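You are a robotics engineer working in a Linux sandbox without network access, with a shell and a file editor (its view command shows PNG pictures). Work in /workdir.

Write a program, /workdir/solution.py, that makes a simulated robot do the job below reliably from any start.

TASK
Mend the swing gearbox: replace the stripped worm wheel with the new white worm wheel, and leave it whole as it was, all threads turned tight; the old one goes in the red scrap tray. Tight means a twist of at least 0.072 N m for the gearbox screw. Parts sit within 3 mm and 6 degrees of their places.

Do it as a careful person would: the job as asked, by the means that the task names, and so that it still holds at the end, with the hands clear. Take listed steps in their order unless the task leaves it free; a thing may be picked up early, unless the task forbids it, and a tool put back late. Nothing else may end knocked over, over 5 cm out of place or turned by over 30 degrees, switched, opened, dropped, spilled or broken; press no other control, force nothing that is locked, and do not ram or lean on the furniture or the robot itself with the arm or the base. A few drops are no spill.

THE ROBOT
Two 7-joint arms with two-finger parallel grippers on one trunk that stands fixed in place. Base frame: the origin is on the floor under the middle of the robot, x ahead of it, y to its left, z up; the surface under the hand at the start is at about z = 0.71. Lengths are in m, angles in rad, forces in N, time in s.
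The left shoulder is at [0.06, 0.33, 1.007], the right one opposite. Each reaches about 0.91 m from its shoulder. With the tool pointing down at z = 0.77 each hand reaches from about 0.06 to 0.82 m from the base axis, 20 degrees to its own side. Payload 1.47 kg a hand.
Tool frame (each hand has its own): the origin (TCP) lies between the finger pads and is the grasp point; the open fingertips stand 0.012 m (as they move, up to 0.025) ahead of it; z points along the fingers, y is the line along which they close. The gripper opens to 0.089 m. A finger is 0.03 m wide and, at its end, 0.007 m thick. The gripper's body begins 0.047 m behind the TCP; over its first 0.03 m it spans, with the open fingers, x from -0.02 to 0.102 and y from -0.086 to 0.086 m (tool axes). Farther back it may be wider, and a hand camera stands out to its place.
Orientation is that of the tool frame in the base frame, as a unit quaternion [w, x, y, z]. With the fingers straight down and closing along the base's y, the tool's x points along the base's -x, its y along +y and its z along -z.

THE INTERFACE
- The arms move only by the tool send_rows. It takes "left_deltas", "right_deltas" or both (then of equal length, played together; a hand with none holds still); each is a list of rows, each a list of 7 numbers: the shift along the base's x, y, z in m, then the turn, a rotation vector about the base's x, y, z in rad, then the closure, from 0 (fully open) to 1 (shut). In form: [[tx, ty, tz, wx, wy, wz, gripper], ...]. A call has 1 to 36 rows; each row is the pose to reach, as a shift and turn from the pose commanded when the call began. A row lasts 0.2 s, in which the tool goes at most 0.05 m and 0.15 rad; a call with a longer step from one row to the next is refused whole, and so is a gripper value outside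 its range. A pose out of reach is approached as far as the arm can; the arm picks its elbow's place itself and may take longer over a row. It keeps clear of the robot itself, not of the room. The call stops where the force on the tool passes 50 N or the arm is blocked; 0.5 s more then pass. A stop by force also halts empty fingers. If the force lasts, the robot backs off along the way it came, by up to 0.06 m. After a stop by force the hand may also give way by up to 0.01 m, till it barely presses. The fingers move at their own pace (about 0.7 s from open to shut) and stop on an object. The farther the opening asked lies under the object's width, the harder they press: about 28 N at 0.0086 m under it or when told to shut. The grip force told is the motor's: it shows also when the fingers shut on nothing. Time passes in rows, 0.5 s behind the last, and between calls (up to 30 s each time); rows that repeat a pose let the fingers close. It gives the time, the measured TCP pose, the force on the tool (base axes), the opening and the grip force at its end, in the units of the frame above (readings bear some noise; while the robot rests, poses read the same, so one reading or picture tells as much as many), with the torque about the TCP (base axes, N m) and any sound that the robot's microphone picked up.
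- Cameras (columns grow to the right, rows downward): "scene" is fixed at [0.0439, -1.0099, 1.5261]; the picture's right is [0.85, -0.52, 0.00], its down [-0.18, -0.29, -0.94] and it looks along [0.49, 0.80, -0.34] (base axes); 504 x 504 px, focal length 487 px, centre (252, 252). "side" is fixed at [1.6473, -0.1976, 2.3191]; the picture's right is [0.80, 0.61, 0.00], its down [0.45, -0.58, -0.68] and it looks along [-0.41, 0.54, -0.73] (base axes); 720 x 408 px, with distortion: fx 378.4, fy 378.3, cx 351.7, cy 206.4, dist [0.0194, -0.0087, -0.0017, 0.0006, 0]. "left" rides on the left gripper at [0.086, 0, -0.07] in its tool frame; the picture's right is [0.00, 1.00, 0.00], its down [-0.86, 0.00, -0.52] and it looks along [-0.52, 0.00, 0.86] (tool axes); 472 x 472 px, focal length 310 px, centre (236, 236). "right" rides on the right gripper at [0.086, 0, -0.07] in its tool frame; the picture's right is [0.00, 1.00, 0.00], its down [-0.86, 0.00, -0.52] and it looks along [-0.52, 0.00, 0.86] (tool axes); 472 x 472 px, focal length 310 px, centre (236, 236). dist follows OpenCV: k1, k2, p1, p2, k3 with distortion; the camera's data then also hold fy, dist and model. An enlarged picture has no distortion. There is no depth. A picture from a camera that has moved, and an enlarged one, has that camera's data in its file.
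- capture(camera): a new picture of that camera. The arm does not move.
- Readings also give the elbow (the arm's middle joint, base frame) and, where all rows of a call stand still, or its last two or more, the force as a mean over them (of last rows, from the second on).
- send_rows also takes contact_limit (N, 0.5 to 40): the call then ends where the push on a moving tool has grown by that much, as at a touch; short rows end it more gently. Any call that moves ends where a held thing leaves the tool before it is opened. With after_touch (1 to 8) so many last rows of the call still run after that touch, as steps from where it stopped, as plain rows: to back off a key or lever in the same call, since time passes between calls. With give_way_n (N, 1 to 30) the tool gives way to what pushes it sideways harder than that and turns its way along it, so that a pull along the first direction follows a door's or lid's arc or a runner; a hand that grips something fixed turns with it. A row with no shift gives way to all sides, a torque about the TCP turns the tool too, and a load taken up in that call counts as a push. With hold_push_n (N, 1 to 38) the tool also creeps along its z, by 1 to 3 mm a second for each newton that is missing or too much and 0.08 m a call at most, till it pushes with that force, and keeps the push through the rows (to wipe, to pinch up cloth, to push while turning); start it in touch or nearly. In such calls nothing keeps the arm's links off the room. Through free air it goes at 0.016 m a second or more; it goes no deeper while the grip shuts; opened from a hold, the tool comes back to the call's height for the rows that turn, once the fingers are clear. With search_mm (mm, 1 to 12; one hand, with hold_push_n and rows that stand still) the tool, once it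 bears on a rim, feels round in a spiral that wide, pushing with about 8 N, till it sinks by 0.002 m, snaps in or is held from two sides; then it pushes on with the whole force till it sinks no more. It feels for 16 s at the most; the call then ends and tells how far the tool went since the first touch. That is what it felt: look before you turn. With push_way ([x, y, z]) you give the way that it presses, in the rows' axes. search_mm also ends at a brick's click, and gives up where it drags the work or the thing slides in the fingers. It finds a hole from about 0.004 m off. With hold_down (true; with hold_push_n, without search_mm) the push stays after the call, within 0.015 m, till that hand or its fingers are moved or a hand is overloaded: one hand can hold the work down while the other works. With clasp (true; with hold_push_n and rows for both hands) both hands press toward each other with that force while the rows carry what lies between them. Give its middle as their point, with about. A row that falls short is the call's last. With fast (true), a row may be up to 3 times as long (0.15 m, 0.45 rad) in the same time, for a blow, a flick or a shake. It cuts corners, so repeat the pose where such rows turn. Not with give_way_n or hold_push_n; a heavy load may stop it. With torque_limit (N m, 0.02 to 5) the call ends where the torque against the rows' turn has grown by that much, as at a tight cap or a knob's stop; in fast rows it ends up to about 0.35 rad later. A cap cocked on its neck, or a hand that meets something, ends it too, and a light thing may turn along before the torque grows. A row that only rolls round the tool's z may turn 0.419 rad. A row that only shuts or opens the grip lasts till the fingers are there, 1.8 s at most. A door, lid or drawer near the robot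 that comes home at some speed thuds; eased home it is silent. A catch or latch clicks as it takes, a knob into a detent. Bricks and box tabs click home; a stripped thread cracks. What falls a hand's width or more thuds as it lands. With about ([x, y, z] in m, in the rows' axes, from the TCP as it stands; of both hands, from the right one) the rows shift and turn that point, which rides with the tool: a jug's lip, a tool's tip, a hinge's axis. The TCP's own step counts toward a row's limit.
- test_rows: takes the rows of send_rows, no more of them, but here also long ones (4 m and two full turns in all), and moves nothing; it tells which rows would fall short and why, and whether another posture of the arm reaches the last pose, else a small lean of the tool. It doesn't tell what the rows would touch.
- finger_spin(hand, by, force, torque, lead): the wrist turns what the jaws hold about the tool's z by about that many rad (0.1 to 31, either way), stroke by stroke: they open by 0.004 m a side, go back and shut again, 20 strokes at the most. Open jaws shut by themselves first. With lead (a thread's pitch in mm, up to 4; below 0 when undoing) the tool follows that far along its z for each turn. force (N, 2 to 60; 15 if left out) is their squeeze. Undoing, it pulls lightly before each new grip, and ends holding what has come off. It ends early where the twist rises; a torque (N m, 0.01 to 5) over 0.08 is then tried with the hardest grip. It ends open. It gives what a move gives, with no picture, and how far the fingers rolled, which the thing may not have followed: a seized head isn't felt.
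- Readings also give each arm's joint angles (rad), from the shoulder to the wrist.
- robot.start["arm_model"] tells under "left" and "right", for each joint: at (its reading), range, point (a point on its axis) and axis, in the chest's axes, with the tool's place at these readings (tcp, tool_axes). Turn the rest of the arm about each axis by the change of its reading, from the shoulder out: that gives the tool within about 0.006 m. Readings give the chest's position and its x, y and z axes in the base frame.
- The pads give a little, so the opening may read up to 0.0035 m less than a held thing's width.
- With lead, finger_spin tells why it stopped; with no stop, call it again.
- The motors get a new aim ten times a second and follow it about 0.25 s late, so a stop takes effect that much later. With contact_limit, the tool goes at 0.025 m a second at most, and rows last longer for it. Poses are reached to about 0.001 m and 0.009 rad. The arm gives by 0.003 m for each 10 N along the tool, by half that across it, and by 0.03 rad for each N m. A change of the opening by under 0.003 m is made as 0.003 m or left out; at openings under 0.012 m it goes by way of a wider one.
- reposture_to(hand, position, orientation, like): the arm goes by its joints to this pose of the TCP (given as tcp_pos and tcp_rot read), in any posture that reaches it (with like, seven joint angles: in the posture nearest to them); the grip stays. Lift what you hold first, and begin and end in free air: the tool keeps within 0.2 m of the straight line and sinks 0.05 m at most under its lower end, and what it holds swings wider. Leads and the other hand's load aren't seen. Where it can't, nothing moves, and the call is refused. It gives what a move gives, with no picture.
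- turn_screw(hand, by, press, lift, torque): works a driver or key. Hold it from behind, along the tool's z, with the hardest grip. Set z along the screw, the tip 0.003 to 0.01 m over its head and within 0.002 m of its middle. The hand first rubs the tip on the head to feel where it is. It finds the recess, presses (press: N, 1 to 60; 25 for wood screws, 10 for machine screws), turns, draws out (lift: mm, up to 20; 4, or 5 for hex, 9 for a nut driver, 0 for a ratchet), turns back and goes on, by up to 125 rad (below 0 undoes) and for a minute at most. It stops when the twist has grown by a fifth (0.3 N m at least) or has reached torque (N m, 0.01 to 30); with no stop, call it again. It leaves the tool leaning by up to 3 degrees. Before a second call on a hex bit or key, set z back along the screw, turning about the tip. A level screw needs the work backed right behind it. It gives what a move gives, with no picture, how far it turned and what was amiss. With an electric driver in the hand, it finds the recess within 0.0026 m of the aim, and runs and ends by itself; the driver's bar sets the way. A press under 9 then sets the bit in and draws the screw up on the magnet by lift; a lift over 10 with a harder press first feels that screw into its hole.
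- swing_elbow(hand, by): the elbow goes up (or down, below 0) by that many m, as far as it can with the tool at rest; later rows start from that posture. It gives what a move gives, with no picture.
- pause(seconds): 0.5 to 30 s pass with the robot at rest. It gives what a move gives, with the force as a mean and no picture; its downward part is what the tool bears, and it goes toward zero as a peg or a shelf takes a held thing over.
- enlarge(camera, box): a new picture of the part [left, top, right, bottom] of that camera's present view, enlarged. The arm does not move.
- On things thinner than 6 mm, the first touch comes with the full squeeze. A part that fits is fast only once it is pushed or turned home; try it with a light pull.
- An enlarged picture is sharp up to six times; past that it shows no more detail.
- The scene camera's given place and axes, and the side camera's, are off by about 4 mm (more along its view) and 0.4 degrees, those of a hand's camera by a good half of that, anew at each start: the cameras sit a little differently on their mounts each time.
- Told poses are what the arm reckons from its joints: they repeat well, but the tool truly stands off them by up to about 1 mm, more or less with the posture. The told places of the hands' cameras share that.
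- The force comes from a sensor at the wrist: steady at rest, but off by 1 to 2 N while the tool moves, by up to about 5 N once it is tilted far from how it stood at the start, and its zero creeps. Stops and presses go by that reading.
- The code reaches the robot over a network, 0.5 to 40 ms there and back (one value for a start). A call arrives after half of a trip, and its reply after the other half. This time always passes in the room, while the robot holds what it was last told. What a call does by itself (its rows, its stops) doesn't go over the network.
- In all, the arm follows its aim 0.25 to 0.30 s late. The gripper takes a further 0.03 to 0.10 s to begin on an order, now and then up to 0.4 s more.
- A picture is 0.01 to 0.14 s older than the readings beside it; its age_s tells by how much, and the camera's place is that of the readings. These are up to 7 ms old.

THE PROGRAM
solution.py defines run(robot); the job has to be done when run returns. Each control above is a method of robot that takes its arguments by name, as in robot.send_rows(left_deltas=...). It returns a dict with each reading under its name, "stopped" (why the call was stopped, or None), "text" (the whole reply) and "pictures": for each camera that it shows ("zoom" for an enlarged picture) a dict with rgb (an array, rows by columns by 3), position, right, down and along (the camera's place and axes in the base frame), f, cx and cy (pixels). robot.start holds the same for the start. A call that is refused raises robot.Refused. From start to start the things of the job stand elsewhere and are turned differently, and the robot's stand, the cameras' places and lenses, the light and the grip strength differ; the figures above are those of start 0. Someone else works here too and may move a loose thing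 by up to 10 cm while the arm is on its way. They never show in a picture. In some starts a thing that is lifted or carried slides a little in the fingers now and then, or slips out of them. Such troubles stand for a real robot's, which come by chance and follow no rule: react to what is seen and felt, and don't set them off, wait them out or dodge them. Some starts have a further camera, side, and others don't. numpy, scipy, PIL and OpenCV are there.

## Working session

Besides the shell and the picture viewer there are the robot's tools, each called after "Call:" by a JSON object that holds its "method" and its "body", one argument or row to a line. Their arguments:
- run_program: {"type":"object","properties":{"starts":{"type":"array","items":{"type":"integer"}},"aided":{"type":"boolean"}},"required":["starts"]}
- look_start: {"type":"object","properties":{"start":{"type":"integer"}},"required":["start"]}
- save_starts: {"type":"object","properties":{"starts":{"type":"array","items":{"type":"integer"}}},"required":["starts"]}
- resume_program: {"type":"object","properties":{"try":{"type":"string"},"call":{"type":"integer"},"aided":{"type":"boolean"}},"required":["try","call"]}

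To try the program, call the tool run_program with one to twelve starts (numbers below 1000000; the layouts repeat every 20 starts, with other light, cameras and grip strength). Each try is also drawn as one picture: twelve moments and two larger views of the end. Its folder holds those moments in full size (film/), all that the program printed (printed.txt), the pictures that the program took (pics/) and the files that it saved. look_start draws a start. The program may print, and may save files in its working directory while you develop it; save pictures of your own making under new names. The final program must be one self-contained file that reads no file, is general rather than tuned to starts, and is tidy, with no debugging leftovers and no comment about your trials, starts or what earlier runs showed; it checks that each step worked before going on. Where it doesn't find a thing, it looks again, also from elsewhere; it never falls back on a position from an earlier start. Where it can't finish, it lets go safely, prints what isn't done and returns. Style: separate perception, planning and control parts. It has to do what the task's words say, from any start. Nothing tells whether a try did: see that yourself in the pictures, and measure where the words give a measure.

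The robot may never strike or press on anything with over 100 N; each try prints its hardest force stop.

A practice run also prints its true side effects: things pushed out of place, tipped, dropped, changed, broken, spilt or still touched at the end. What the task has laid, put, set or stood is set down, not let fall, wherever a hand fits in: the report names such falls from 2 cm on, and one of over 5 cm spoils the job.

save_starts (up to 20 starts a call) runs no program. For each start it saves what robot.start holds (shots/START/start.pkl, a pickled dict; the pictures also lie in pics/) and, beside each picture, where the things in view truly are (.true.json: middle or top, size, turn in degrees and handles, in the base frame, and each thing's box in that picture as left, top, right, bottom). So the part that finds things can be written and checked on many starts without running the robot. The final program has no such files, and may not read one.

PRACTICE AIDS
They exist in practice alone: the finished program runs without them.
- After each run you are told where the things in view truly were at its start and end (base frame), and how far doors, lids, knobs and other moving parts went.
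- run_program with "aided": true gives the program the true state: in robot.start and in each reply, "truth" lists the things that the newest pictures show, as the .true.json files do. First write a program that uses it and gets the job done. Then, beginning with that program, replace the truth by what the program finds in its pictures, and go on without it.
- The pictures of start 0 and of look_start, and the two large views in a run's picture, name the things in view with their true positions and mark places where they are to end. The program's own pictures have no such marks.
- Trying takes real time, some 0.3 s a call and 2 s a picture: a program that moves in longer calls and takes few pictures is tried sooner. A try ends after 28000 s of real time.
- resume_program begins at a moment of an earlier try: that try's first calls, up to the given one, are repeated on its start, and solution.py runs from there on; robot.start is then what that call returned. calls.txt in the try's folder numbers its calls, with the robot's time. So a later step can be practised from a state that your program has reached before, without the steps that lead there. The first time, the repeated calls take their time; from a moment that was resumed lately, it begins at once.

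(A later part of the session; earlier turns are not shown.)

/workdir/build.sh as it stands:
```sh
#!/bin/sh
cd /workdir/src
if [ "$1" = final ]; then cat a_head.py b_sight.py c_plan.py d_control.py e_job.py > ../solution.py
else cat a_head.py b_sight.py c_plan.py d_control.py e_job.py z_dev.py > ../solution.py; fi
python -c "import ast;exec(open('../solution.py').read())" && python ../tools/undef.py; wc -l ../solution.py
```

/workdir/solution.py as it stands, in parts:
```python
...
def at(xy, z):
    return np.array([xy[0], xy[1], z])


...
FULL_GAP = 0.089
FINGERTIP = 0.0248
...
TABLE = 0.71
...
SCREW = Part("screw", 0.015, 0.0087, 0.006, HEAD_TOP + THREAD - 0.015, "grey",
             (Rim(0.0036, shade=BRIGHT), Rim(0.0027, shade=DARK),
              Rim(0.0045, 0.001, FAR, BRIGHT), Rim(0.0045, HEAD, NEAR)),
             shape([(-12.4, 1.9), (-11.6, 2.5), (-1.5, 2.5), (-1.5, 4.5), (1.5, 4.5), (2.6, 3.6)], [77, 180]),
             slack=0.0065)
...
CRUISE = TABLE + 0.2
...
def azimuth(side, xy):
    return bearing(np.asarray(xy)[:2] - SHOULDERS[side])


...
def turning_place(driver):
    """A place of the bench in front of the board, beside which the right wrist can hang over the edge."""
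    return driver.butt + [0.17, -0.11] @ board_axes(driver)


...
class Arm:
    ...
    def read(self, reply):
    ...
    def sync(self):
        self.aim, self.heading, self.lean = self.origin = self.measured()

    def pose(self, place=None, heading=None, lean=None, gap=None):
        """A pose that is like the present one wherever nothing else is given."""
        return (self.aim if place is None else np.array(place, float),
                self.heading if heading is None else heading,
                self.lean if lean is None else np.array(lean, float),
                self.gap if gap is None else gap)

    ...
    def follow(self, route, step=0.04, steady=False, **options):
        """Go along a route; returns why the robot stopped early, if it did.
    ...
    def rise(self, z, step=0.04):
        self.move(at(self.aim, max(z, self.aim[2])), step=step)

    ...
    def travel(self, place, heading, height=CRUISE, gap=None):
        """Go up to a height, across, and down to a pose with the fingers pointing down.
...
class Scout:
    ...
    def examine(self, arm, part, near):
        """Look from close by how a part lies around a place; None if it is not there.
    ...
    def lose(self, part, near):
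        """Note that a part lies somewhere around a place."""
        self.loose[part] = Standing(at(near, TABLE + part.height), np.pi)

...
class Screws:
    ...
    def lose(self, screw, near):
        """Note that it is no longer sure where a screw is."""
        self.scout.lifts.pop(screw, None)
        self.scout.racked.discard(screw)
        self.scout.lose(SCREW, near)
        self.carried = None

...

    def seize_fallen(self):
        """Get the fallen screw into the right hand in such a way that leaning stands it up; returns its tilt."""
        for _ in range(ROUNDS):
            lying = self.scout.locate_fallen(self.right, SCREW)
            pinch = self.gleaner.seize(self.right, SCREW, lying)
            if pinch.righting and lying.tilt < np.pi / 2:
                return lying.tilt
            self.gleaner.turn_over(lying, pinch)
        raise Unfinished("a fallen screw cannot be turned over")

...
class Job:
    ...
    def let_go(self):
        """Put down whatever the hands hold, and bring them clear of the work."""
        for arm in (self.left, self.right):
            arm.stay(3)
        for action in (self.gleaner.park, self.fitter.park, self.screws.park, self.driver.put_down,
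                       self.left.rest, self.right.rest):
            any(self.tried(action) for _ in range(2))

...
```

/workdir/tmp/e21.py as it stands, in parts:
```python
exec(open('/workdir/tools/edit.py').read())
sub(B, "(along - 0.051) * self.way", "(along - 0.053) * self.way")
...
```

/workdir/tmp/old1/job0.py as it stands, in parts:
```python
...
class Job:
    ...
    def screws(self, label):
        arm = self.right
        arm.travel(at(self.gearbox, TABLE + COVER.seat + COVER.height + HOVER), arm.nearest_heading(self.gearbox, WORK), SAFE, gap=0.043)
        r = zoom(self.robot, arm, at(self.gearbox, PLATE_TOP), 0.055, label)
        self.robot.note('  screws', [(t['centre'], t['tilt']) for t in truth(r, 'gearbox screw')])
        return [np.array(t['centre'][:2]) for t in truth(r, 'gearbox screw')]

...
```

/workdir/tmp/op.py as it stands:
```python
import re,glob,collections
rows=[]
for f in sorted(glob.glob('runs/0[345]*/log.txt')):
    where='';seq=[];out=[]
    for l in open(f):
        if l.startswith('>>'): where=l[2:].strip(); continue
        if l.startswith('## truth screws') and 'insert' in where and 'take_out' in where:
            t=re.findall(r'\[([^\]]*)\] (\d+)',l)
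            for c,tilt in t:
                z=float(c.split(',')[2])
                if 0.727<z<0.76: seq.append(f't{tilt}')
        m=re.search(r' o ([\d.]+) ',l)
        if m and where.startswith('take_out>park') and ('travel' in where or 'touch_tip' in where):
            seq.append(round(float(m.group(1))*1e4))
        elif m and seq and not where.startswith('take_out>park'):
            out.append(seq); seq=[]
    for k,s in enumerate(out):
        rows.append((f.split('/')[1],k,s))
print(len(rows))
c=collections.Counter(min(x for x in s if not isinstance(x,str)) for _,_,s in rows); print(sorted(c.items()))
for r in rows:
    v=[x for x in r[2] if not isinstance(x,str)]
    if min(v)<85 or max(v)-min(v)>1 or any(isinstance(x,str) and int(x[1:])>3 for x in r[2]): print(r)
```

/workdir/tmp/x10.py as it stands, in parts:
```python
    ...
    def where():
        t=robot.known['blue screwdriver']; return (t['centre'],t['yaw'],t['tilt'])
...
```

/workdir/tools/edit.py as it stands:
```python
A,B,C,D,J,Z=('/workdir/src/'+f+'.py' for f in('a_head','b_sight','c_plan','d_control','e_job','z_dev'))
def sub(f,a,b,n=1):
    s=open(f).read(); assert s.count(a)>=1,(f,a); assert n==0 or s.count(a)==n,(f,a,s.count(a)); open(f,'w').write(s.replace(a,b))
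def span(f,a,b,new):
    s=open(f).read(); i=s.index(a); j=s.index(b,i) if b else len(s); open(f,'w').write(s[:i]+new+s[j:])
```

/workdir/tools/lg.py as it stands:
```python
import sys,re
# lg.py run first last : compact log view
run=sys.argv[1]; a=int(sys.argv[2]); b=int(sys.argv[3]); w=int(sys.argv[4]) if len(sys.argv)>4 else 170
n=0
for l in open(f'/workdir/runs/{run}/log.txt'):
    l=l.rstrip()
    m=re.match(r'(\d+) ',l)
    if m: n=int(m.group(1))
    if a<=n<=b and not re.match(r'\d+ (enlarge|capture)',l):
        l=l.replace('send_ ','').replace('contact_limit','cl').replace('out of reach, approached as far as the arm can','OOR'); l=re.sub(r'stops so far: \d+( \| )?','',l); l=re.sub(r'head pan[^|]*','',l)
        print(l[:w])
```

```bash
cd /workdir && sed -i 's/rows.append((f.split/if any(not isinstance(x,str) for x in s): rows.append((f.split/' tmp/op.py && python tmp/op.py; python tools/lg.py 053_start308 92 112 170 | grep -v "^>>"
```

```text
146
[(0, 4), (86, 7), (87, 18), (88, 41), (89, 16), (90, 9), (91, 10), (92, 30), (93, 6), (94, 5)]
('030_start122', 2, [91, 88])
('030_start132', 0, [0])
('033_start147', 1, [92, 89])
('044_start1008', 2, [89, 89, 89, 89, 't4'])
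('049_start313', 2, [0])
('053_start305', 2, [0])
('053_start308', 1, [86, 79, 0])
92 181 r 0.4562 -0.0836 0.8023 h2.810 F -0.8 -1.5 0.3 Tz 0.0 o 0.0094 J 0.1 -0.2 -2.12 n=24
93 187 r 0.4556 -0.0834 0.8018 h2.812 F -0.6 -0.8 -0.1 Tz -0.01 o 0.0086 J 0.1 -0.2 -2.12 n=24
94 188 r 0.4558 -0.0832 0.802 h2.810 F -0.1 -0.3 -0.1 Tz -0.01 o 0.0148 J 0.1 -0.2 -2.11 n=3
95 189 r 0.4557 -0.0834 0.8181 h2.810 F 0.0 -0.3 -0.2 Tz 0.0 o 0.0148 J 0.1 -0.2 -2.13 n=1
96 190 r 0.4561 -0.0832 0.8182 h2.810 F -0.1 -0.4 -0.2 Tz 0.0 o 0.0 J 0.1 -0.2 -2.13 n=3
97 192 r 0.4562 -0.0826 0.8081 h2.810 F 0.0 -0.3 0.4 Tz 0.01 o 0.0 J 0.1 -0.2 -2.12 n=8 cl=2 stopped in row 6 (right hand): touch
98 193 r 0.4565 -0.0832 0.9095 h2.808 F -0.3 -0.4 -0.1 Tz 0.0 o 0.0 J 0.1 -0.0 -2.23 n=3
99 196 r 0.3299 -0.4197 0.9989 h1.179 F -0.2 -0.3 -0.1 Tz 0.0 o 0.0 J -0.4 0.1 -1.55 n=12
100 199 repos r 0.3301 -0.4196 1.0003 h-0.325 F -0.2 -0.3 -0.1 Tz 0.0 o 0.0 J -0.3 0.0 0.01
## spin ((0, 1, 7), {0: 3.9, 1: 0.0, 2: 0.0})
101 202 r 0.4668 -0.1163 0.9133 h0.845 F -0.1 -0.2 -0.2 Tz 0.01 o 0.0 J 0.1 -0.0 -0.36 n=11
## truth brass clutch collar [0.499, -0.08, 0.795] -42.0 0
## truth screws [0.456, -0.083, 0.777] 0 [0.501, -0.123, 0.773] 0 [0.542, -0.077, 0.773] 0
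## find_pattern [ 0.499 -0.0805] 2.4117 sc [1.09 1.17 1.24] off [0.1 0. 0.1]
103 205 r 0.4554 -0.0838 0.8615 h0.072 F -0.1 -0.3 0.0 Tz 0.0 o 0.0148 J 0.2 -0.1 0.53 n=6
104 207 r 0.4559 -0.0836 0.8179 h0.074 F -0.1 -0.3 0.0 Tz 0.01 o 0.0148 J 0.2 -0.1 0.57 n=2 cl=8
105 209 r 0.456 -0.0834 0.8011 h0.074 F 0.1 -0.2 0.2 Tz 0.01 o 0.0148 J 0.2 -0.1 0.59 n=8 cl=3 stopped in row 7 (right hand): touch
106 210 r 0.4561 -0.0834 0.8035 h0.074 F 0.0 -0.3 0.0 Tz 0.0 o 0.0148 J 0.2 -0.1 0.58 n=1
107 215 r 0.4561 -0.0834 0.8048 h2.812 F -1.6 -0.9 2.6 Tz -0.02 o 0.0086 J -0.2 -0.4 -1.99 n=18
108 215 r 0.4561 -0.0834 0.8048 h2.806 F -0.4 -0.3 0.0 Tz -0.01 o 0.0086 J -0.2 -0.4 -1.98 n=1
109 216 r 0.4561 -0.0834 0.8048 h2.806 F 0.5 0.4 -2.9 Tz -0.02 o 0.0086 J -0.2 -0.4 -1.98 n=1
110 222 r 0.4559 -0.0834 0.8044 h2.814 F -0.8 0.1 -0.1 Tz 0.0 o 0.0086 J -0.2 -0.4 -1.99 n=24
111 223 r 0.4559 -0.0834 0.8044 h2.812 F -0.4 -0.1 -0.2 Tz 0.0 o 0.0086 J -0.2 -0.4 -1.99 n=1
112 224 r 0.4557 -0.0833 0.8056 h2.812 F -0.4 -0.1 -0.2 Tz 0.0 o 0.0086 J -0.2 -0.4 -1.99 n=1
```

```bash
cd /workdir && cat runs/043_start1008/printed.txt | cut -c1-150; ls runs/043_start1008/pics | grep -v json | sed -n 18,60p | tr '\n' ' '
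```

```text
Trouble: a screw's tip is not to be felt.
Trouble: the screw is not to be seen.
Trouble: the fingers do not get at the fallen screw.
Trouble: the fingers do not get at the fallen screw.
Trouble: the fingers do not get at the fallen screw.
Trouble: the fingers do not get at the fallen screw.
Not done: take out screw 2; take out screw 3; lift off the cover; take out the collar; take out the stripped wheel and put it in the tray; put in the ls: cannot access 'runs/043_start1008/pics': No such file or directory
```

```bash
cd /workdir && cat src/c_plan.py
```

```text
# ---------------------------------------------------------------------------------------------
# Planning
# ---------------------------------------------------------------------------------------------

ROLL_RANGE = 2.45
HALF_STROKE = 2.25
STROKE_RISE = PITCH * HALF_STROKE / np.pi
MOST_LEAN = np.radians(70)
HOVER = 0.08
CRUISE = TABLE + 0.2
LOW = CRUISE - 0.03
TIP_CRUISE = SPINDLE_TOP + 0.012
LOOKOUT = TABLE + 0.32
RESTS = {"left": np.array([0.33, 0.45, 1.0]), "right": np.array([0.33, -0.42, 1.0])}
WORK_AREAS = {"left": np.array([0.55, 0.15]), "right": np.array([0.52, -0.17])}


def azimuth(side, xy):
    return bearing(np.asarray(xy)[:2] - SHOULDERS[side])


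def stretch(side, xy):
    return np.linalg.norm(np.asarray(xy)[..., :2] - SHOULDERS[side], axis=-1)


def reach(z):
    """How far from its shoulder a hand that points down gets at a height."""
    return np.sqrt(0.715 ** 2 - (z - 0.746) ** 2)


def nearest_heading(side, xy, wish):
    """The heading nearest to a wish that the wrist can take at a place."""
    return azimuth(side, xy) + np.clip(wrap(wish - azimuth(side, xy)), -ROLL_RANGE, ROLL_RANGE)


def within_reach(side, xy, z):
    """The place nearest to xy that the hand can take at a height."""
    distance = np.clip(stretch(side, xy), 0.28, reach(z) - 0.005)
    return at(SHOULDERS[side] + distance * unit(azimuth(side, xy)), z)


def lookouts(side, near):
    """High poses from which to search around a place, the most promising first."""
    ahead = azimuth(side, near)
    for shift, wish in (([0, 0], np.pi), ([0, 0], ahead + 1.3), ([0, 0], ahead - 1.3),
                        ([0, 0.15], np.pi), ([0, -0.15], np.pi), ([-0.12, 0], ahead)):
        place = within_reach(side, near + shift + 0.04 * unit(wish), LOOKOUT)
        yield place, nearest_heading(side, place, wish)


def surroundings(xy, distance, rings=1):
    """A place, and then rings of places around it that lie about a distance apart."""
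    return [xy] + [xy + ring * distance * unit(k * np.pi / 3 / ring)
                   for ring in range(1, rings + 1) for k in range(6 * ring)]


def square_heading(gearbox, wish):
    """The heading nearest to a wish that is square to the cover's edges."""
    return wish + wrap(4 * (gearbox.axis - wish)) / 4


def work_heading(gearbox):
    """A square heading with the camera on the side away from the shoulder."""
    return square_heading(gearbox, azimuth("right", gearbox.centre) + 0.75)


def screw_heading(gearbox, screw):
    """A heading at which both fingers pass by the cover's boss on their way to a screw."""
    ahead = azimuth("right", gearbox.holes[screw])
    return ahead + wrap(2 * (bearing(gearbox.holes[screw] - gearbox.centre) - ahead)) / 2


def cover_heading(gearbox, cover):
    """A heading square to the loose cover's edges that suits the wrist there and on the gearbox."""
    fits = work_heading(gearbox) - gearbox.axis + np.array([0, -1, 1, 2]) * np.pi / 2
    return next(cover.axis + fit for fit in fits
                if all(abs(wrap(pose.axis + fit - azimuth("right", pose.centre))) < ROLL_RANGE - 0.1
                       for pose in (gearbox, cover)))


def inspection_place(side, centre, heading, z):
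    """Where the hand stands for its camera to look almost straight down on a place at a height."""
    return within_reach(side, centre - 0.048 * unit(heading), max(z + 0.138, LOW))


def board_axes(driver):
    """The directions along the driver as it lies on its board, and across to the board's back."""
    aside = unit(driver.direction + np.pi / 2)
    return np.array([unit(driver.direction), aside * np.sign(aside[0])])


def motor_distance(gearbox, places):
    """How far places lie from the line that runs from the spindle to the motor's far end."""
    offset = places - gearbox.centre
    along = np.clip(offset @ unit(gearbox.axis), 0, 0.11)
    return np.linalg.norm(offset - along[..., None] * unit(gearbox.axis), axis=-1)


def board_distance(driver, places):
    offset = (places - driver.butt) @ board_axes(driver).T - [0.105, 0.048]
    return np.linalg.norm((np.abs(offset) - [0.115, 0.08]).clip(0), axis=-1)


def is_on_bench(cradle, xy):
    along, across = board_axes(cradle) @ (xy - cradle.butt)
    return along < 0.3 and across > -0.31


def free_spot(grid, clutter_map, gearbox, driver, taken, room, sides):
    """A bare spot of the bench in front of the work, near the gearbox and in reach of the sides.

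    taken lists (place, room) for the spots that are in use.
    """
    size = 2 * int((room + 0.025) / grid.step) + 1
    cost = grid.distances(gearbox.centre) + 2 * cv2.blur(np.float32(clutter_map), (size, size))
    ahead = grid.places[..., 0] - driver.butt[0]
    allowed = (ahead > -0.22) & (ahead < 0.04) & (grid.places[..., 0] > 0.22)
    allowed &= (motor_distance(gearbox, grid.places) > 0.135) & (board_distance(driver, grid.places) > room + 0.015)
    allowed &= motor_distance(gearbox, grid.places + 0.1 * unit(work_heading(gearbox))) > 0.07
    for side in sides:
        forward, distance = grid.places[..., 0] - SHOULDERS[side][0], stretch(side, grid.places)
        allowed &= (distance > 0.3) & (distance < 0.66) & (forward > 0.45 * distance)
    for place, other_room in taken:
        allowed &= grid.distances(place) > room + other_room + 0.035
    if not allowed.any():
        raise Unfinished("there is no room on the bench to put a part down")
    return grid.places[allowed][np.argmin(cost[allowed])]


@dataclass
class Block:
    """Something that stands on the bench, taken for an upright box."""
    centre: np.ndarray
    axis: float
    half: tuple
    top: float
    flat: bool = False

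    def distance(self, points):
        """How far points lie outside the box; below 0 inside it."""
        offset = (points[..., :2] - self.centre) @ np.array([unit(self.axis), unit(self.axis + np.pi / 2)]).T
        return np.maximum(np.max(np.abs(offset) - self.half, axis=-1), points[..., 2] - self.top)


def blocks_at(rows, origin, axis):
    return [Block(laid_out(np.array(row[:2]), origin, axis), axis, row[2:4], *row[4:]) for row in rows]


def fixtures(gearbox, cradle, driver=None):
    """The motor, the board, the easel behind them and, if it is given, the screwdriver, as blocks."""
    return (blocks_at(MOTOR_BLOCKS, gearbox.centre, gearbox.axis)
            + blocks_at(BOARD_BLOCKS + EASEL_BLOCKS, cradle.butt, cradle.direction)
            + (blocks_at(DRIVER_BLOCKS, driver.butt, driver.direction) if driver else []))


def floors_around(xy, blocks):
    """The heights on which a thing can lie at a place or close to it."""
    return {max([TABLE] + [block.top for block in blocks if block.flat and block.distance(at(place, TABLE)) < 0])
            for place in surroundings(xy, 0.016)}


def room_at(points, blocks):
    """How widely points keep clear of blocks."""
    return min(np.min(block.distance(points)) for block in blocks)


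def hand_room(place, heading, lean, gap, blocks):
    """How widely the hand in a pose keeps clear of blocks."""
    boxes = np.vstack([FINGER_BOXES + [[0, -gap / 2, 0], [0, gap / 2, 0]], BODY_BOXES])
    shares = np.indices((9, 9, 9)).reshape(3, -1).T / 8
    points = boxes[:, :1] + shares * (boxes[:, 1:] - boxes[:, :1])
    return room_at(place + points @ tool_axes(heading, lean).T, blocks)


def is_in_the_open(xy, gearbox, cradle):
    """Whether the hand can move about low over a place."""
    return motor_distance(gearbox, xy) > 0.125 and xy[0] < cradle.butt[0] + 0.08


@dataclass
class Pinch:
    """A grip from above on a fallen part; twist is the heading's angle from where the part's top points.

    In a righting grip the part's foot end juts from the fingers' edge, and leaning the hand stands it up.
    """
    place: np.ndarray
    heading: float
    width: float
    gap: float
    twist: float
    righting: bool


def pinches(side, part, lying, blocks):
    """The best grip on a fallen part for each of some headings; first those that keep clear of blocks."""
    def crowding(pinch):
        return max(0, 0.002 - hand_room(pinch.place + 0.002 * UP, pinch.heading, np.zeros(3), pinch.gap, blocks))

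    shape, found = part.shape, []
    jut = (FINGER_WIDTH - shape.thickness) / 2 - 0.0025
    z = lying.middle[2] + FINGERTIP - min(0.006, shape.extent(lying.tilt) - 0.0005)
    for aside in np.radians([0, 180, 90, -90, 30, -30, 150, -150, 60, -60, 120, -120]):
        heading = nearest_heading(side, lying.middle, lying.direction + aside)
        across = unit(heading + np.pi / 2)
        angle = np.arccos(lying.axes[:2, 2] @ across)
        before, beyond = shape.extent(angle), shape.extent(np.pi - angle)
        middle, width = lying.middle[:2] + (beyond - before) / 2 * across, before + beyond
        gap, twist = width + part.slack / 2 + 0.005, aside if 0 < lying.tilt < 3 else 0
        choices = [Pinch(at(middle + shift * unit(heading), z), heading, width, gap, twist, twist == 0 and shift == jut)
                   for shift in (jut * np.cos(twist), 0, 0.006, -0.006, 0.012, -0.012)]
        if abs(wrap(heading - lying.direction - aside)) < 0.15:
            found.append(min(choices, key=crowding))
    return sorted(found, key=lambda pinch: (crowding(pinch), not pinch.righting))


def leaning(point, held, heading, angle):
    """The pose that brings a held point (tool axes) to a place, with the fingers raised toward the heading."""
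    lean = lean_towards(heading + np.pi, angle)
    return point - tool_axes(heading, lean) @ held, heading, lean


def leaning_headings(point, held, angle, gap, blocks):
    """The headings at which the right hand has room to lean over a point by an angle, the handiest first."""
    return [heading for heading in azimuth("right", point) + np.array([1.3, 1.0, 1.6, 0.7, 0.3, 0, -0.5, -1.0])
            if all(hand_room(*leaning(point + rise * UP, held, heading, lean), gap, blocks) > 0.002
                   for rise, lean in ((0, angle), (0.03, angle / 2), (0.03, 0)))]


@dataclass
class HoldDown:
    """A way for the left hand to press on the cover from one side, with its fingers shut."""
    side: float
    heading: float
    lean: np.ndarray
    press: np.ndarray

    def backed_off(self, outward, upward):
        return self.press + at(outward * unit(self.side), upward)


def hold_downs(gearbox):
    """Ways to hold the gearbox down that pass by the motor's body, the handiest first."""
    for offset in np.radians([35, 50, 25, 70, 90, -55, -70, 110, -90]):
        side = gearbox.axis % (2 * np.pi) + offset
        lean = lean_towards(side, np.radians(60))
        for roll in (np.pi / 2, -np.pi / 2):
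            heading = nearest_heading("left", gearbox.centre, side + roll)
            fingertip = at(gearbox.centre + 0.028 * unit(side), PLATE_TOP + 0.006)
            if abs(wrap(heading - side - roll)) < 0.2:
                yield HoldDown(side, heading, lean, fingertip - FINGERTIP * tool_axes(heading, lean)[:, 2])


def driver_pose(tip_goal, tip, heading):
    """The place and the lean that bring the driver's tip (tool axes) to a goal, upright if in reach."""
    short = stretch("right", tip_goal) - (reach(tip_goal[2] + tip[2]) - 0.003)
    lean = lean_towards(azimuth("right", tip_goal) + np.pi, max(0, short) / 0.43)
    return tip_goal - tool_axes(heading, lean) @ tip, lean


def handle_pose(driver, along=0.022, reverse=False):
    """The place, heading and lean at which the right hand grips the lying driver by its handle."""
    lean = lean_towards(driver.direction, driver.slope)
    place = driver.point(along) + turn(lean) @ (0.013 * UP)
    return place, nearest_heading("right", place, driver.direction + np.pi * reverse), lean


def handle_grips(driver, cradle, blocks):
    """The grips (along, reverse) with which to bring the lying driver to its cradle, the roomiest first."""
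    def crowding(lying, grip):
        place, heading, lean = handle_pose(lying, *grip)
        return max(0, -hand_room(place + 0.007 * UP, heading, lean, HANDLE_GAP, blocks))

    grips = [(along, reverse) for along in (0.022, 0.088) for reverse in (False, True)
             if abs(wrap(handle_pose(driver, along, reverse)[1] - driver.direction - np.pi * reverse)) < 0.01]
    return sorted(grips, key=lambda grip: crowding(driver, grip) + crowding(cradle, grip))


def board_spot(driver):
    """A bare place on the board, behind the driver's cradle."""
    return driver.butt + [0.1, 0.035] @ board_axes(driver)


def rack_place(driver):
    """Where on the board the middle of the screw rack is to be expected."""
    return driver.butt + [0.152, 0.093] @ board_axes(driver)


def turning_place(driver):
    """A place of the bench in front of the board, beside which the right wrist can hang over the edge."""
    return driver.butt + [0.17, -0.11] @ board_axes(driver)


def handover_place(driver):
    """Where the driver's neck is while it passes from hand to hand: well within the bench's edges."""
    return at([min(driver.butt[0] - 0.02, 0.52), driver.butt[1] + 0.08], TABLE + 0.29)


def crosswise_pose(neck):
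    """The place and the lean at which the right hand holds the driver upright by its side."""
    lean = np.array([np.pi / 2 - DRIVER_SLOPE, 0, 0])
    return neck + 0.068 * UP + turn(lean) @ (0.0125 * UP), lean
```

```bash
cd /workdir && cat > tmp/e22.py <<'EOF'
exec(open('/workdir/tools/edit.py').read())
sub(J, '''    def seize_fallen(self):
        """Get the fallen screw into the right hand in such a way that leaning stands it up; returns its tilt."""
''', '''    def shake_out(self):
        """Open the right hand just over the bench, for a screw can lodge between the fingers' links; tells where."""
        arm, xy = self.right, turning_place(self.scout.cradle)
        arm.travel(at(xy, TABLE + FINGERTIP + 0.012), azimuth("right", xy))
        arm.follow([arm.pose(gap=gap) for gap in np.linspace(arm.gap, FULL_GAP, 20)])
        arm.rise(CRUISE)
        return xy

    def seize_fallen(self):
        """Get the fallen screw into the right hand in such a way that leaning stands it up; returns its tilt."""
        near = self.scout.loose[SCREW].top[:2]
        if not self.scout.examine(self.right, SCREW, near):
            self.scout.lose(SCREW, (near + self.shake_out()) / 2)
''')
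EOF
python tmp/e22.py; cat tools/dev.sh; cat > tmp/x11.py <<'EOF'
def experiment(job,robot):
    robot.n=169
    job.right.heading=-1.554
    for a in (job.left,job.right): a.read(robot.start); a.sync(); a.gap=0
    job.screws.lose(1,job.right.place)
    job.let_go()
    return False
STOP_AFTER=4
EOF
sh tools/dev.sh 053_start308 4 "" tmp/x11.py; tail -12 solution.py
```

```text
#!/bin/sh
# dev.sh run step[,first] [stop] [experiment file]: build solution.py for a resume
cd /workdir; ./build.sh | grep -v solution.py
{ echo "RESUME=('$1',$2)"; [ -n "$3" ] && echo "STOP_AFTER=$3"; [ -n "$4" ] && cat $4; } >> solution.py
grep "STEP ${2%%,*} " runs/$1/log.txt
undefined [] unused ['persistent_id', 'persistent_load']
## STEP 4 after call 126
        if not experiment(job,robot): job.run(job.steps()[first:None if STOP_AFTER is None else STOP_AFTER+1])
    except Exception as e: robot.note('CRASH',traceback.format_exc()); print('CRASH',repr(e),robot.n,robot.where)
    print('calls',robot.n,'cpu %.0f'%time.process_time())
RESUME=('053_start308',4)
def experiment(job,robot):
    robot.n=169
    job.right.heading=-1.554
    for a in (job.left,job.right): a.read(robot.start); a.sync(); a.gap=0
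    job.screws.lose(1,job.right.place)
    job.let_go()
    return False
STOP_AFTER=4
```

```bash
cd /workdir && python tools/lg.py 053_start321 328 372 200 | cut -c1-210; python tools/lg.py 053_start315 598 640 150 | grep -v "^>>" | cut -c1-160 | head -40
```

```text
## truth brass clutch collar [0.666, -0.005, 0.846] -90.0 0
## find_part [(([ 0.6659, -0.0049, 0.8511]), 1.232029676437378)]
>> mount>put_on[collar]
329 694 r 0.6664 -0.0052 0.8521 h1.574 F 0.4 0.2 -0.2 Tz -0.01 o 0.0189 J 0.6 0.1 -1.13 n=2
>> mount>put_on>feel_down>touch[collar]
330 700 r 0.6661 -0.0049 0.8149 h1.574 F 0.6 0.2 0.3 Tz -0.01 o 0.0189 J 0.6 0.1 -1.13 n=28 cl=4 stopped in row 27 (right hand): touch
## feel_down (np.True_, (-0.1))
>> mount>release>grip>stay[collar]
331 701 r 0.6661 -0.005 0.8148 h1.574 F 0.8 0.2 0.1 Tz -0.01 o 0.0347 J 0.6 0.1 -1.13 n=3
>> mount>release>rise[collar]
332 702 r 0.6666 -0.0059 0.9088 h1.574 F 0.0 0.1 -0.9 Tz -0.01 o 0.0347 J 0.5 0.1 -1.12 n=3
## STEP 11 after call 332
>> mount_cover>mount>fetch>pick_up>locate>hover>travel[cover]
333 704 r 0.5154 0.1052 0.8792 h1.557 F 0.5 -0.1 -0.6 Tz 0.0 o 0.0427 J 0.8 0.0 -0.82 n=7
334 707 r 0.5159 0.1054 0.8206 h1.554 F 0.7 0.0 -0.1 Tz -0.01 o 0.0427 J 0.8 0.1 -0.84 n=2 cl=8
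>> mount_cover>mount>fetch>pick_up>locate>hover[cover]
## find_part [(([0.5158, 0.1054, 0.741 ]), 1.7589150667190552)]
>> mount_cover>mount>fetch>pick_up>inspect_cover>sight>travel[cover]
336 709 r 0.5156 0.0565 0.8786 h1.562 F 0.9 0.0 0.0 Tz -0.02 o 0.0427 J 0.8 0.0 -0.89 n=6
>> mount_cover>mount>fetch>pick_up>inspect_cover>sight[cover]
## find_pattern [0.5163 0.1055] 1.5605 sc [1.84 1.86 1.88] off [0.1 0.1 0.1]
>> mount_cover>mount>fetch>pick_up>locate>hover>travel[cover]
338 711 r 0.5157 0.1065 0.8203 h1.564 F 0.7 0.1 -0.3 Tz -0.01 o 0.0427 J 0.8 0.1 -0.84 n=4
>> mount_cover>mount>fetch>pick_up>locate>hover[cover]
## find_part [(([0.5156, 0.1052, 0.741 ]), 1.8247458934783936)]
>> mount_cover>mount>fetch>pick_up>grasp[cover]
340 712 r 0.5154 0.1052 0.7767 h1.564 F 0.8 0.0 -0.3 Tz -0.01 o 0.0427 J 0.8 0.1 -0.85 n=2
>> mount_cover>mount>fetch>pick_up>grasp>touch[cover]
341 715 r 0.5155 0.1054 0.7486 h1.564 F 0.6 0.2 -0.1 Tz -0.01 o 0.0427 J 0.8 0.1 -0.84 n=8 cl=4
>> mount_cover>mount>fetch>pick_up>grasp>grip>stay[cover]
342 716 r 0.5155 0.1053 0.7486 h1.564 F 0.7 0.3 -0.2 Tz -0.01 o 0.0 J 0.8 0.1 -0.84 n=3
343 718 r 0.5155 0.1053 0.7486 h1.564 F 0.7 0.3 -0.1 Tz -0.01 o 0.0423 J 0.8 0.1 -0.84 n=3
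## TROUBLE the fingers did not find the cover
>>
## truth black gearbox cover [0.5, 0.157, 0.725] -91.0 0
>> let_go>stay
346 719 l 0.33 0.4495 0.9999 h0.419 F 0.3 0.6 -0.2 Tz 0.0 o 0.0308 J -0.4 -0.0 0.01 n=3
347 720 r 0.5155 0.1054 0.7486 h1.564 F 0.6 0.3 -0.1 Tz -0.01 o 0.0423 J 0.8 0.1 -0.84 n=3
>> let_go>rest>rise
348 721 l 0.33 0.4495 0.9999 h0.419 F 0.4 0.6 -0.3 Tz 0.0 o 0.0308 J -0.4 -0.0 0.01 n=1
>> let_go>rest
349 722 l 0.33 0.4495 0.9999 h0.419 F 0.4 0.7 -0.3 Tz 0.0 o 0.0308 J -0.4 -0.0 0.01 n=1
>> let_go>rest>arrange
350 723 repos l 0.33 0.4495 0.9999 h0.419 F 0.4 0.7 -0.4 Tz -0.01 o 0.0308 J -0.4 -0.0 0.01
>> let_go>rest>rise
351 724 r 0.5156 0.1048 0.9089 h1.564 F 0.9 -0.4 -0.1 Tz 0.0 o 0.0423 J 0.8 0.0 -0.83 n=5
>> let_go>rest
352 728 r 0.3302 -0.4203 0.9994 h1.177 F 0.4 0.5 0.1 Tz -0.01 o 0.0423 J 0.3 -0.4 -1.13 n=15
>> let_go>rest>arrange
353 730 repos r 0.33 -0.4204 0.9997 h-0.323 F 0.3 0.5 -0.1 Tz -0.01 o 0.0423 J -0.3 -0.0 0.01
>> mount_cover>mount>fetch>pick_up>locate>hover>travel[cover]
354 734 r 0.5154 0.1056 0.8796 h1.562 F 0.9 -0.1 -0.3 Tz 0.01 o 0.0423 J 0.4 -0.3 -0.62 n=17
355 737 r 0.5156 0.1056 0.8204 h1.559 F 0.5 0.1 -0.1 Tz -0.02 o 0.0423 J 0.4 -0.3 -0.6 n=2 cl=8
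>> mount_cover>mount>fetch>pick_up>locate>hover[cover]
## find_part [(([0.5284, 0.116 , 0.741 ]), 0.20418785512447357)]
>> mount_cover>mount>fetch>pick_up>locate>search_part>search>travel[cover]
357 740 r 0.4761 0.1053 1.0303 h-3.138 F 0.8 0.3 0.0 Tz 0.0 o 0.0423 J 0.3 -0.4 -2.12 n=11
>> mount_cover>mount>fetch>pick_up>locate>search_part>search[cover]
## truth brass clutch collar [0.666, -0.005, 0.795] -90.0 0
## find_part [(([0.5018, 0.1587, 0.741 ]), 1.327354907989502), (([ 0.6592, -0.0482, 0.741 ]), 0.8032552003860474), (([0.4651, 0.1834, 0.741 ]), 0.779421329498291)]
>> mount_cover>mount>fetch>pick_up>locate>search_part>search>recognise[cover]
## find_part [(([0.5014, 0.1585, 0.741 ]), 2.0741686820983887)]
## find_part [(([ 0.6596, -0.0484, 0.741 ]), 0.9355989694595337)]
## find_part [(([0.4653, 0.1834, 0.741 ]), 0.7769742608070374)]
>> mount_cover>mount>fetch>pick_up>locate>hover>travel[cover]
362 743 r 0.5011 0.1584 0.8196 h1.562 F 0.2 0.4 0.2 Tz -0.01 o 0.0423 J 0.5 -0.4 -0.53 n=11
>> mount_cover>mount>fetch>pick_up>locate>hover[cover]
## find_part [(([0.5002, 0.1572, 0.741 ]), 1.8714066743850708)]
>> mount_cover>mount>fetch>pick_up>locate>hover>travel[cover]
364 745 r 0.4403 0.1574 0.8209 h1.564 F 0.7 0.1 -0.3 Tz -0.01 o 0.0423 J 0.5 -0.4 -0.43 n=4
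>> mount_cover>mount>fetch>pick_up>locate>hover[cover]
## find_part [(([0.5003, 0.1572, 0.741 ]), 1.7249397039413452)]
## crossing [0.5002 0.1575 0.7414]
>> mount_cover>mount>fetch>pick_up>locate>hover>travel[cover]
366 746 r 0.5 0.158 0.8207 h1.564 F 0.5 0.1 0.2 Tz -0.02 o 0.0423 J 0.5 -0.4 -0.53 n=4
>> mount_cover>mount>fetch>pick_up>locate>hover[cover]
## find_part [(([0.5002, 0.1575, 0.7414]), 1.8246098756790161)]
>> mount_cover>mount>fetch>pick_up>inspect_cover>sight>travel[cover]
368 749 r 0.4995 0.1098 0.879 h1.555 F 0.4 0.1 -0.3 Tz 0.0 o 0.0423 J 0.4 -0.3 -0.58 n=6
>> mount_cover>mount>fetch>pick_up>inspect_cover>sight[cover]
## find_pattern [0.501 0.1577] 1.5482 sc [1.86 1.91 1.89] off [0.1 0.2 0.1]
>> mount_cover>mount>fetch>pick_up>locate>hover>travel[cover]
370 750 r 0.4996 0.1578 0.8211 h1.548 F 0.8 0.2 0.0 Tz 0.0 o 0.0423 J 0.5 -0.4 -0.52 n=4
>> mount_cover>mount>fetch>pick_up>locate>hover[cover]
## find_part [(([0.5005, 0.158 , 0.7414]), 1.7977055311203003)]
>> mount_cover>mount>fetch>pick_up>grasp[cover]
372 751 r 0.5011 0.1581 0.7775 h1.545 F 0.8 0.2 0.4 Tz -0.01 o 0.0423 J 0.6 -0.4 -0.51 n=2
>> mount_cover>mount>fetch>pick_up>grasp>touch[cover]
598 1334 r 0.5303 -0.05 0.8557 h-1.009 F -1.0 0.2 -0.4 Tz -0.02 o 0.0216 J 0.6 0.1 1.51 n=3
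599 1336 r 0.5305 -0.0499 0.8546 h-1.008 F -1.0 0.4 -0.6 Tz -0.02 o 0.0216 J 0.6 0.1 1.51 n=11 cl=4 stopped in row 4 (right hand): touch
600 1337 r 0.5296 -0.0488 0.8566 h-1.008 F -1.0 0.2 -0.5 Tz -0.02 o 0.0216 J 0.6 0.1 1.51 n=3
601 1338 r 0.5297 -0.0488 0.8541 h-1.009 F -1.1 -0.1 -0.3 Tz -0.02 o 0.0216 J 0.6 0.1 1.51 n=12 cl=4 stopped in row 5 (right hand): touch
602 1340 r 0.5288 -0.0488 0.8562 h-1.008 F -0.8 0.4 -0.5 Tz -0.02 o 0.0216 J 0.6 0.1 1.51 n=3
603 1341 r 0.5293 -0.0487 0.8542 h-1.009 F -0.6 0.2 0.0 Tz -0.02 o 0.0216 J 0.6 0.1 1.51 n=11 cl=4 stopped in row 5 (right hand): touch
604 1342 r 0.5279 -0.05 0.8555 h-1.009 F -0.7 0.3 -0.3 Tz -0.02 o 0.0216 J 0.6 0.1 1.51 n=3
605 1344 r 0.5291 -0.0495 0.8537 h-1.009 F -0.6 0.3 -0.4 Tz -0.02 o 0.0216 J 0.6 0.1 1.51 n=11 cl=4 stopped in row 4 (right hand): touch
606 1345 r 0.5287 -0.0505 0.856 h-1.009 F -0.9 0.3 -0.4 Tz -0.02 o 0.0216 J 0.6 0.1 1.51 n=3
607 1346 r 0.5293 -0.0496 0.8535 h-1.009 F -0.2 1.6 -1.0 Tz -0.01 o 0.0216 J 0.6 0.1 1.51 n=11 cl=4 stopped in row 5 (right hand): touch
608 1347 r 0.5301 -0.051 0.8557 h-1.009 F -1.0 0.1 -0.5 Tz -0.02 o 0.0216 J 0.6 0.1 1.51 n=3
609 1349 r 0.5293 -0.05 0.8537 h-1.009 F -1.0 0.6 -0.3 Tz -0.02 o 0.0216 J 0.6 0.1 1.51 n=11 cl=4 stopped in row 4 (right hand): touch
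610 1350 r 0.531 -0.05 0.856 h-1.009 F -0.8 0.1 -0.5 Tz -0.02 o 0.0216 J 0.6 0.1 1.51 n=3
611 1351 r 0.5307 -0.05 0.855 h-1.009 F -1.2 0.0 -0.2 Tz -0.02 o 0.0216 J 0.6 0.1 1.51 n=11 cl=4 stopped in row 4 (right hand): touch
612 1352 r 0.5309 -0.0491 0.856 h-1.009 F -0.8 0.2 -0.4 Tz -0.02 o 0.0216 J 0.6 0.1 1.51 n=3
613 1354 r 0.5309 -0.0489 0.855 h-1.009 F -1.4 0.1 -0.4 Tz -0.02 o 0.0211 J 0.6 0.1 1.51 n=12 cl=4 stopped in row 5 (right hand): touch
614 1355 r 0.53 -0.048 0.8569 h-1.009 F -0.9 0.1 -0.6 Tz -0.02 o 0.0211 J 0.6 0.1 1.51 n=3
615 1356 r 0.5302 -0.0479 0.8552 h-1.009 F -1.0 0.1 -0.4 Tz -0.02 o 0.0211 J 0.6 0.1 1.51 n=12 cl=4 stopped in row 5 (right hand): touch
616 1357 r 0.529 -0.0477 0.8571 h-1.009 F -0.9 0.3 -0.5 Tz -0.01 o 0.0211 J 0.6 0.1 1.51 n=3
617 1359 r 0.5294 -0.0478 0.8549 h-1.009 F -1.1 0.3 -0.1 Tz -0.02 o 0.0211 J 0.6 0.1 1.51 n=12 cl=4 stopped in row 5 (right hand): touch
618 1360 r 0.5283 -0.0477 0.8559 h-1.009 F -0.9 0.3 -0.6 Tz -0.02 o 0.0211 J 0.6 0.1 1.51 n=3
619 1362 r 0.5289 -0.049 0.8539 h-1.009 F -0.7 -0.2 -0.3 Tz -0.02 o 0.0211 J 0.6 0.1 1.51 n=12 cl=4 stopped in row 5 (right hand): touch
620 1363 r 0.5277 -0.0487 0.8553 h-1.009 F -0.9 0.5 -0.6 Tz -0.02 o 0.0211 J 0.6 0.1 1.51 n=3
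621 1364 r 0.5284 -0.049 0.8543 h-1.009 F -0.8 0.2 -0.2 Tz -0.01 o 0.0211 J 0.6 0.1 1.51 n=11 cl=4 stopped in row 5 (right hand): touch
622 1365 r 0.5269 -0.05 0.8557 h-1.009 F -0.7 0.2 -0.4 Tz -0.02 o 0.0211 J 0.6 0.1 1.51 n=3
623 1367 r 0.5282 -0.0498 0.8546 h-1.009 F 1.2 0.3 0.1 Tz -0.01 o 0.0211 J 0.6 0.1 1.51 n=11 cl=4 stopped in row 4 (right hand): touch
624 1368 r 0.5275 -0.051 0.8555 h-1.008 F -0.9 0.4 -0.6 Tz -0.02 o 0.0211 J 0.6 0.1 1.51 n=3
625 1369 r 0.5285 -0.0501 0.8543 h-1.008 F -0.6 0.9 0.2 Tz -0.02 o 0.0211 J 0.6 0.1 1.51 n=12 cl=4 stopped in row 6 (right hand): touch
626 1370 r 0.5278 -0.0513 0.8556 h-1.008 F -0.9 0.4 -0.9 Tz -0.02 o 0.0211 J 0.6 0.1 1.51 n=3
627 1372 r 0.5285 -0.0505 0.8546 h-1.008 F 0.2 1.8 -0.3 Tz -0.01 o 0.0211 J 0.6 0.1 1.51 n=11 cl=4 stopped in row 4 (right hand): touch
628 1373 r 0.5293 -0.052 0.8559 h-1.008 F -0.7 0.5 -0.4 Tz -0.02 o 0.0211 J 0.6 0.1 1.51 n=3
629 1375 r 0.5296 -0.0517 0.8556 h-1.008 F -0.8 0.5 0.0 Tz -0.02 o 0.0211 J 0.6 0.1 1.51 n=12 cl=4 stopped in row 5 (right hand): touch
630 1376 r 0.5307 -0.0519 0.8573 h-1.006 F -0.9 0.7 -0.6 Tz -0.02 o 0.0211 J 0.6 0.1 1.51 n=3
631 1377 r 0.5307 -0.0517 0.8555 h-1.006 F -0.7 0.2 -0.1 Tz -0.01 o 0.0211 J 0.6 0.1 1.5 n=12 cl=4 stopped in row 4 (right hand): touch
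632 1378 r 0.5306 -0.0506 0.8565 h-1.008 F -0.8 0.3 -0.6 Tz -0.02 o 0.0211 J 0.6 0.1 1.51 n=3
633 1380 r 0.5308 -0.0504 0.8549 h-1.008 F -0.9 0.4 -0.4 Tz -0.02 o 0.0211 J 0.6 0.1 1.51 n=12 cl=4 stopped in row 5 (right hand): touch
## feel_down (False, (11.4))
634 1382 r 0.5308 -0.0508 0.8671 h-1.006 F -0.7 0.4 -0.4 Tz -0.02 o 0.0211 J 0.6 0.1 1.51 n=8 cl=15
635 1383 r 0.5305 -0.0511 0.8723 h-1.006 F -0.8 0.4 -0.6 Tz -0.02 o 0.0211 J 0.6 0.0 1.51 n=1
## TROUBLE the knob does not go down to its seat
```

Call:
{"method": "resume_program", "body": {
  "try": "053_start308",
  "call": 169,
  "aided": true
}}

```text
start 308: the program ran to its end; ended at 887 s after 390 calls; force stops 0; side effects: gear screw2 is still touched; picture: runs/054_start308/film.png
truly, at the start (base frame, m): pedestal fan motor middle [0.462, -0.046, 0.766], turned -42.0 degrees; white worm wheel middle [0.529, -0.261, 0.736], turned 18.0 degrees; black gearbox cover middle [0.499, -0.08, 0.788], turned -42.0 degrees; gearbox screw middle [0.456, -0.083, 0.773], turned -42.0 degrees; gearbox screw middle [0.501, -0.123, 0.773], turned -42.0 degrees; gearbox screw middle [0.542, -0.077, 0.773], turned -42.0 degrees; cream pull knob middle [0.499, -0.08, 0.823], turned -42.0 degrees; gear scrap top [0.515, 0.133, 0.714], turned -90.0 degrees; red scrap tray middle [0.515, 0.133, 0.722], turned -90.0 degrees; blue screwdriver middle [0.464, -0.298, 0.733], turned -89.0 degrees; gear board middle [0.512, -0.296, 0.721], turned -89.0 degrees; gearbox leaflet middle [0.706, -0.048, 0.844], turned -90.0 degrees; copper wire middle [0.63, 0.383, 0.718]
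truly, at the end (base frame, m): pedestal fan motor middle [0.462, -0.047, 0.766], turned -42.0 degrees; white worm wheel middle [0.302, 0.061, 0.728], turned 18.0 degrees; brass clutch collar middle [0.499, -0.08, 0.795], turned -42.0 degrees; black gearbox cover middle [0.499, -0.08, 0.788], turned -42.0 degrees; gearbox screw middle [0.315, -0.415, 1.019], turned -79.0 degrees; gearbox screw middle [0.542, -0.077, 0.773], turned -42.0 degrees; cream pull knob middle [0.393, 0.128, 0.723], turned -42.0 degrees; gear scrap top [0.515, 0.133, 0.714], turned -90.0 degrees; blue screwdriver middle [0.464, -0.298, 0.733], turned -89.0 degrees; gear board middle [0.512, -0.296, 0.721], turned -89.0 degrees; wire spool middle [0.35, 0.844, 0.785], turned -90.0 degrees
truly, parts that move: red side cutters handle turns from 0 (shut) to 38 (open) degrees: -0 at the start, -0 to -0 on the way, -0 at the end
call 176 experiment>let_go>rest: what the right hand held has slipped from it
call 223 take_out>retrieve>lean_heading>can_follow: there is no room to turn a fallen part over
call 269 take_out>retrieve>lean_heading>can_follow: there is no room to turn a fallen part over
call 443 take_out>retrieve>feel_in>rise: a screw does not go into its hole
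call 457 take_out>retrieve>is_in_hole>inspect_rack>sight>travel: the right arm does not reach [ 0.558 -0.295  0.88 ]
call 472 take_out>retrieve>is_in_hole>inspect_rack>sight>travel: the right arm does not reach [ 0.558 -0.295  0.88 ]
call 487 take_out>retrieve>is_in_hole>inspect_rack>sight>travel: the right arm does not reach [ 0.558 -0.295  0.88 ]
call 502 take_out>retrieve>is_in_hole>inspect_rack>sight>travel: the right arm does not reach [ 0.558 -0.295  0.88 ]
call 517 take_out>retrieve>is_in_hole>inspect_rack>sight>travel: the right arm does not reach [ 0.558 -0.295  0.88 ]
call 532 take_out>retrieve>is_in_hole>inspect_rack>sight>travel: the right arm does not reach [ 0.558 -0.295  0.88 ]
call 547 take_out>retrieve>is_in_hole>inspect_rack>sight>travel: the right arm does not reach [ 0.558 -0.295  0.88 ]
Not done: take out screw 2.
calls 559 cpu 42
```

```bash
cd /workdir && python tools/lg.py 053_start315 580 598 170 | cut -c1-170; python tools/lg.py 053_start302 505 699 170 | grep -E "truth blue|find_driver|TROUBLE|STEP" | cut -c1-170
```

```text
580 1296 r 0.5187 -0.1545 0.8801 h-1.582 F -0.8 0.3 -0.1 Tz -0.02 o 0.0319 J 0.5 0.0 1.92 n=8
581 1300 r 0.5183 -0.155 0.7806 h-1.582 F -0.7 0.5 -0.3 Tz -0.02 o 0.0319 J 0.6 0.1 1.86 n=3 cl=8
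>> tighten>put_down>lay>touch
582 1304 r 0.5181 -0.155 0.7461 h-1.582 F -0.7 0.2 0.0 Tz 0.0 o 0.0319 J 0.5 0.2 1.84 n=16 cl=3 stopped in row 12 (right hand): touch
>> tighten>put_down>lay>grip>stay
583 1305 r 0.5181 -0.155 0.7461 h-1.582 F -0.8 0.5 0.0 Tz -0.02 o 0.0519 J 0.5 0.2 1.84 n=3
>> tighten>put_down>lay>rise
584 1307 r 0.5181 -0.1552 0.909 h-1.582 F -0.8 0.4 -0.1 Tz -0.03 o 0.0519 J 0.6 0.0 1.92 n=5
## STEP 19 after call 584
>> mount_knob>mount>fetch>pick_up>locate>hover>travel[knob]
585 1310 r 0.404 0.0936 0.8796 h-0.988 F -0.8 0.8 -0.1 Tz -0.03 o 0.0381 J 0.8 -0.0 1.89 n=9
586 1313 r 0.4039 0.092 0.8151 h-0.988 F -0.8 0.2 -0.1 Tz -0.02 o 0.0381 J 0.8 -0.0 1.9 n=2 cl=8
>> mount_knob>mount>fetch>pick_up>locate>hover[knob]
## truth blue screwdriver [0.518, -0.241, 0.733] -91.0 5
## find_part [(([0.4039, 0.0921, 0.736 ]), 1.4050322771072388)]
>> mount_knob>mount>fetch>pick_up>grasp[knob]
588 1315 r 0.4036 0.0917 0.7721 h-0.997 F -0.7 0.2 -0.2 Tz -0.02 o 0.0381 J 0.8 -0.0 1.91 n=2
>> mount_knob>mount>fetch>pick_up>grasp>touch[knob]
589 1318 r 0.4038 0.0921 0.7421 h-0.997 F -0.9 0.4 -0.3 Tz -0.02 o 0.0381 J 0.9 -0.0 1.91 n=8 cl=4
>> mount_knob>mount>fetch>pick_up>grasp>grip>stay[knob]
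590 1319 r 0.4037 0.0921 0.742 h-0.997 F -0.9 0.4 -0.3 Tz -0.02 o 0.0216 J 0.9 -0.0 1.91 n=3
>> mount_knob>mount>fetch>pick_up>rise[knob]
591 1320 r 0.4037 0.0918 0.7663 h-0.997 F -0.7 0.4 0.0 Tz -0.02 o 0.0216 J 0.8 -0.0 1.91 n=3
>> mount_knob>mount>put_on>inspect>sight_gearbox>sight>travel[knob]
592 1325 r 0.5272 -0.0973 0.9145 h1.526 F -0.8 0.5 -0.3 Tz -0.02 o 0.0216 J 0.3 -0.1 -1.03 n=24
>> mount_knob>mount>put_on>inspect>sight_gearbox>sight[knob]
## truth cream pull knob [0.528, -0.097, 0.894] 54.0 0
## find_pattern [ 0.5294 -0.0499] 1.5216 sc [1.06 1.11 1.03] off [0. 0.1 0. ]
>> mount_knob>mount>put_on[knob]
594 1330 r 0.5294 -0.0499 0.8719 h-1.009 F -0.8 0.5 -0.4 Tz -0.02 o 0.0216 J 0.6 0.0 1.52 n=19
>> mount_knob>mount>put_on>check_hold[knob]
## truth cream pull knob [0.53, -0.051, 0.851] -92.0 0
## find_part [(([ 0.5301, -0.0521, 0.8666]), 0.7952995300292969)]
>> mount_knob>mount>put_on[knob]
596 1331 r 0.5294 -0.0504 0.8584 h-1.009 F -0.9 0.3 -0.5 Tz -0.02 o 0.0216 J 0.6 0.1 1.51 n=2
>> mount_knob>mount>put_on>feel_down>touch[knob]
597 1333 r 0.5298 -0.0495 0.8538 h-1.008 F -0.7 0.5 -0.1 Tz -0.02 o 0.0216 J 0.6 0.1 1.51 n=13 cl=4 stopped in row 7 (right hand): touch
>> mount_knob>mount>put_on>feel_down[knob]
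598 1334 r 0.5303 -0.05 0.8557 h-1.009 F -1.0 0.2 -0.4 Tz -0.02 o 0.0216 J 0.6 0.1 1.51 n=3
>> mount_knob>mount>put_on>feel_down>touch[knob]
## find_driver Driver(cap=([ 0.569 , -0.1464, 0.744 ]), neck=([ 0.5687, -0.2265, 0.7385]))
## TROUBLE what the right hand held has slipped from it
## truth blue screwdriver [0.492, -0.249, 0.718] -90.0 172
## find_driver Driver(cap=([ 0.4952, -0.1557, 0.734 ]), neck=([ 0.4965, -0.2359, 0.7306]))
## truth blue screwdriver [0.564, -0.24, 0.729] -95.0 177
## find_driver Driver(cap=([ 0.5726, -0.1469, 0.7412]), neck=([ 0.5663, -0.227 , 0.7401]))
## truth blue screwdriver [0.594, -0.214, 0.875] 43.0 90
## truth blue screwdriver [0.499, -0.021, 0.912] 32.0 90
## truth blue screwdriver [0.599, -0.226, 0.881] -49.0 89
## truth blue screwdriver [0.497, -0.078, 0.913] -50.0 89
## truth blue screwdriver [0.599, -0.223, 0.88] -65.0 87
## truth blue screwdriver [0.558, -0.078, 0.914] -67.0 88
## STEP 19 after call 640
## truth blue screwdriver [0.569, -0.242, 0.726] -91.0 173
## STEP 20 after call 692
## find_driver Driver(cap=([ 0.5721, -0.1485, 0.744 ]), neck=([ 0.5712, -0.2283, 0.7387]))
```

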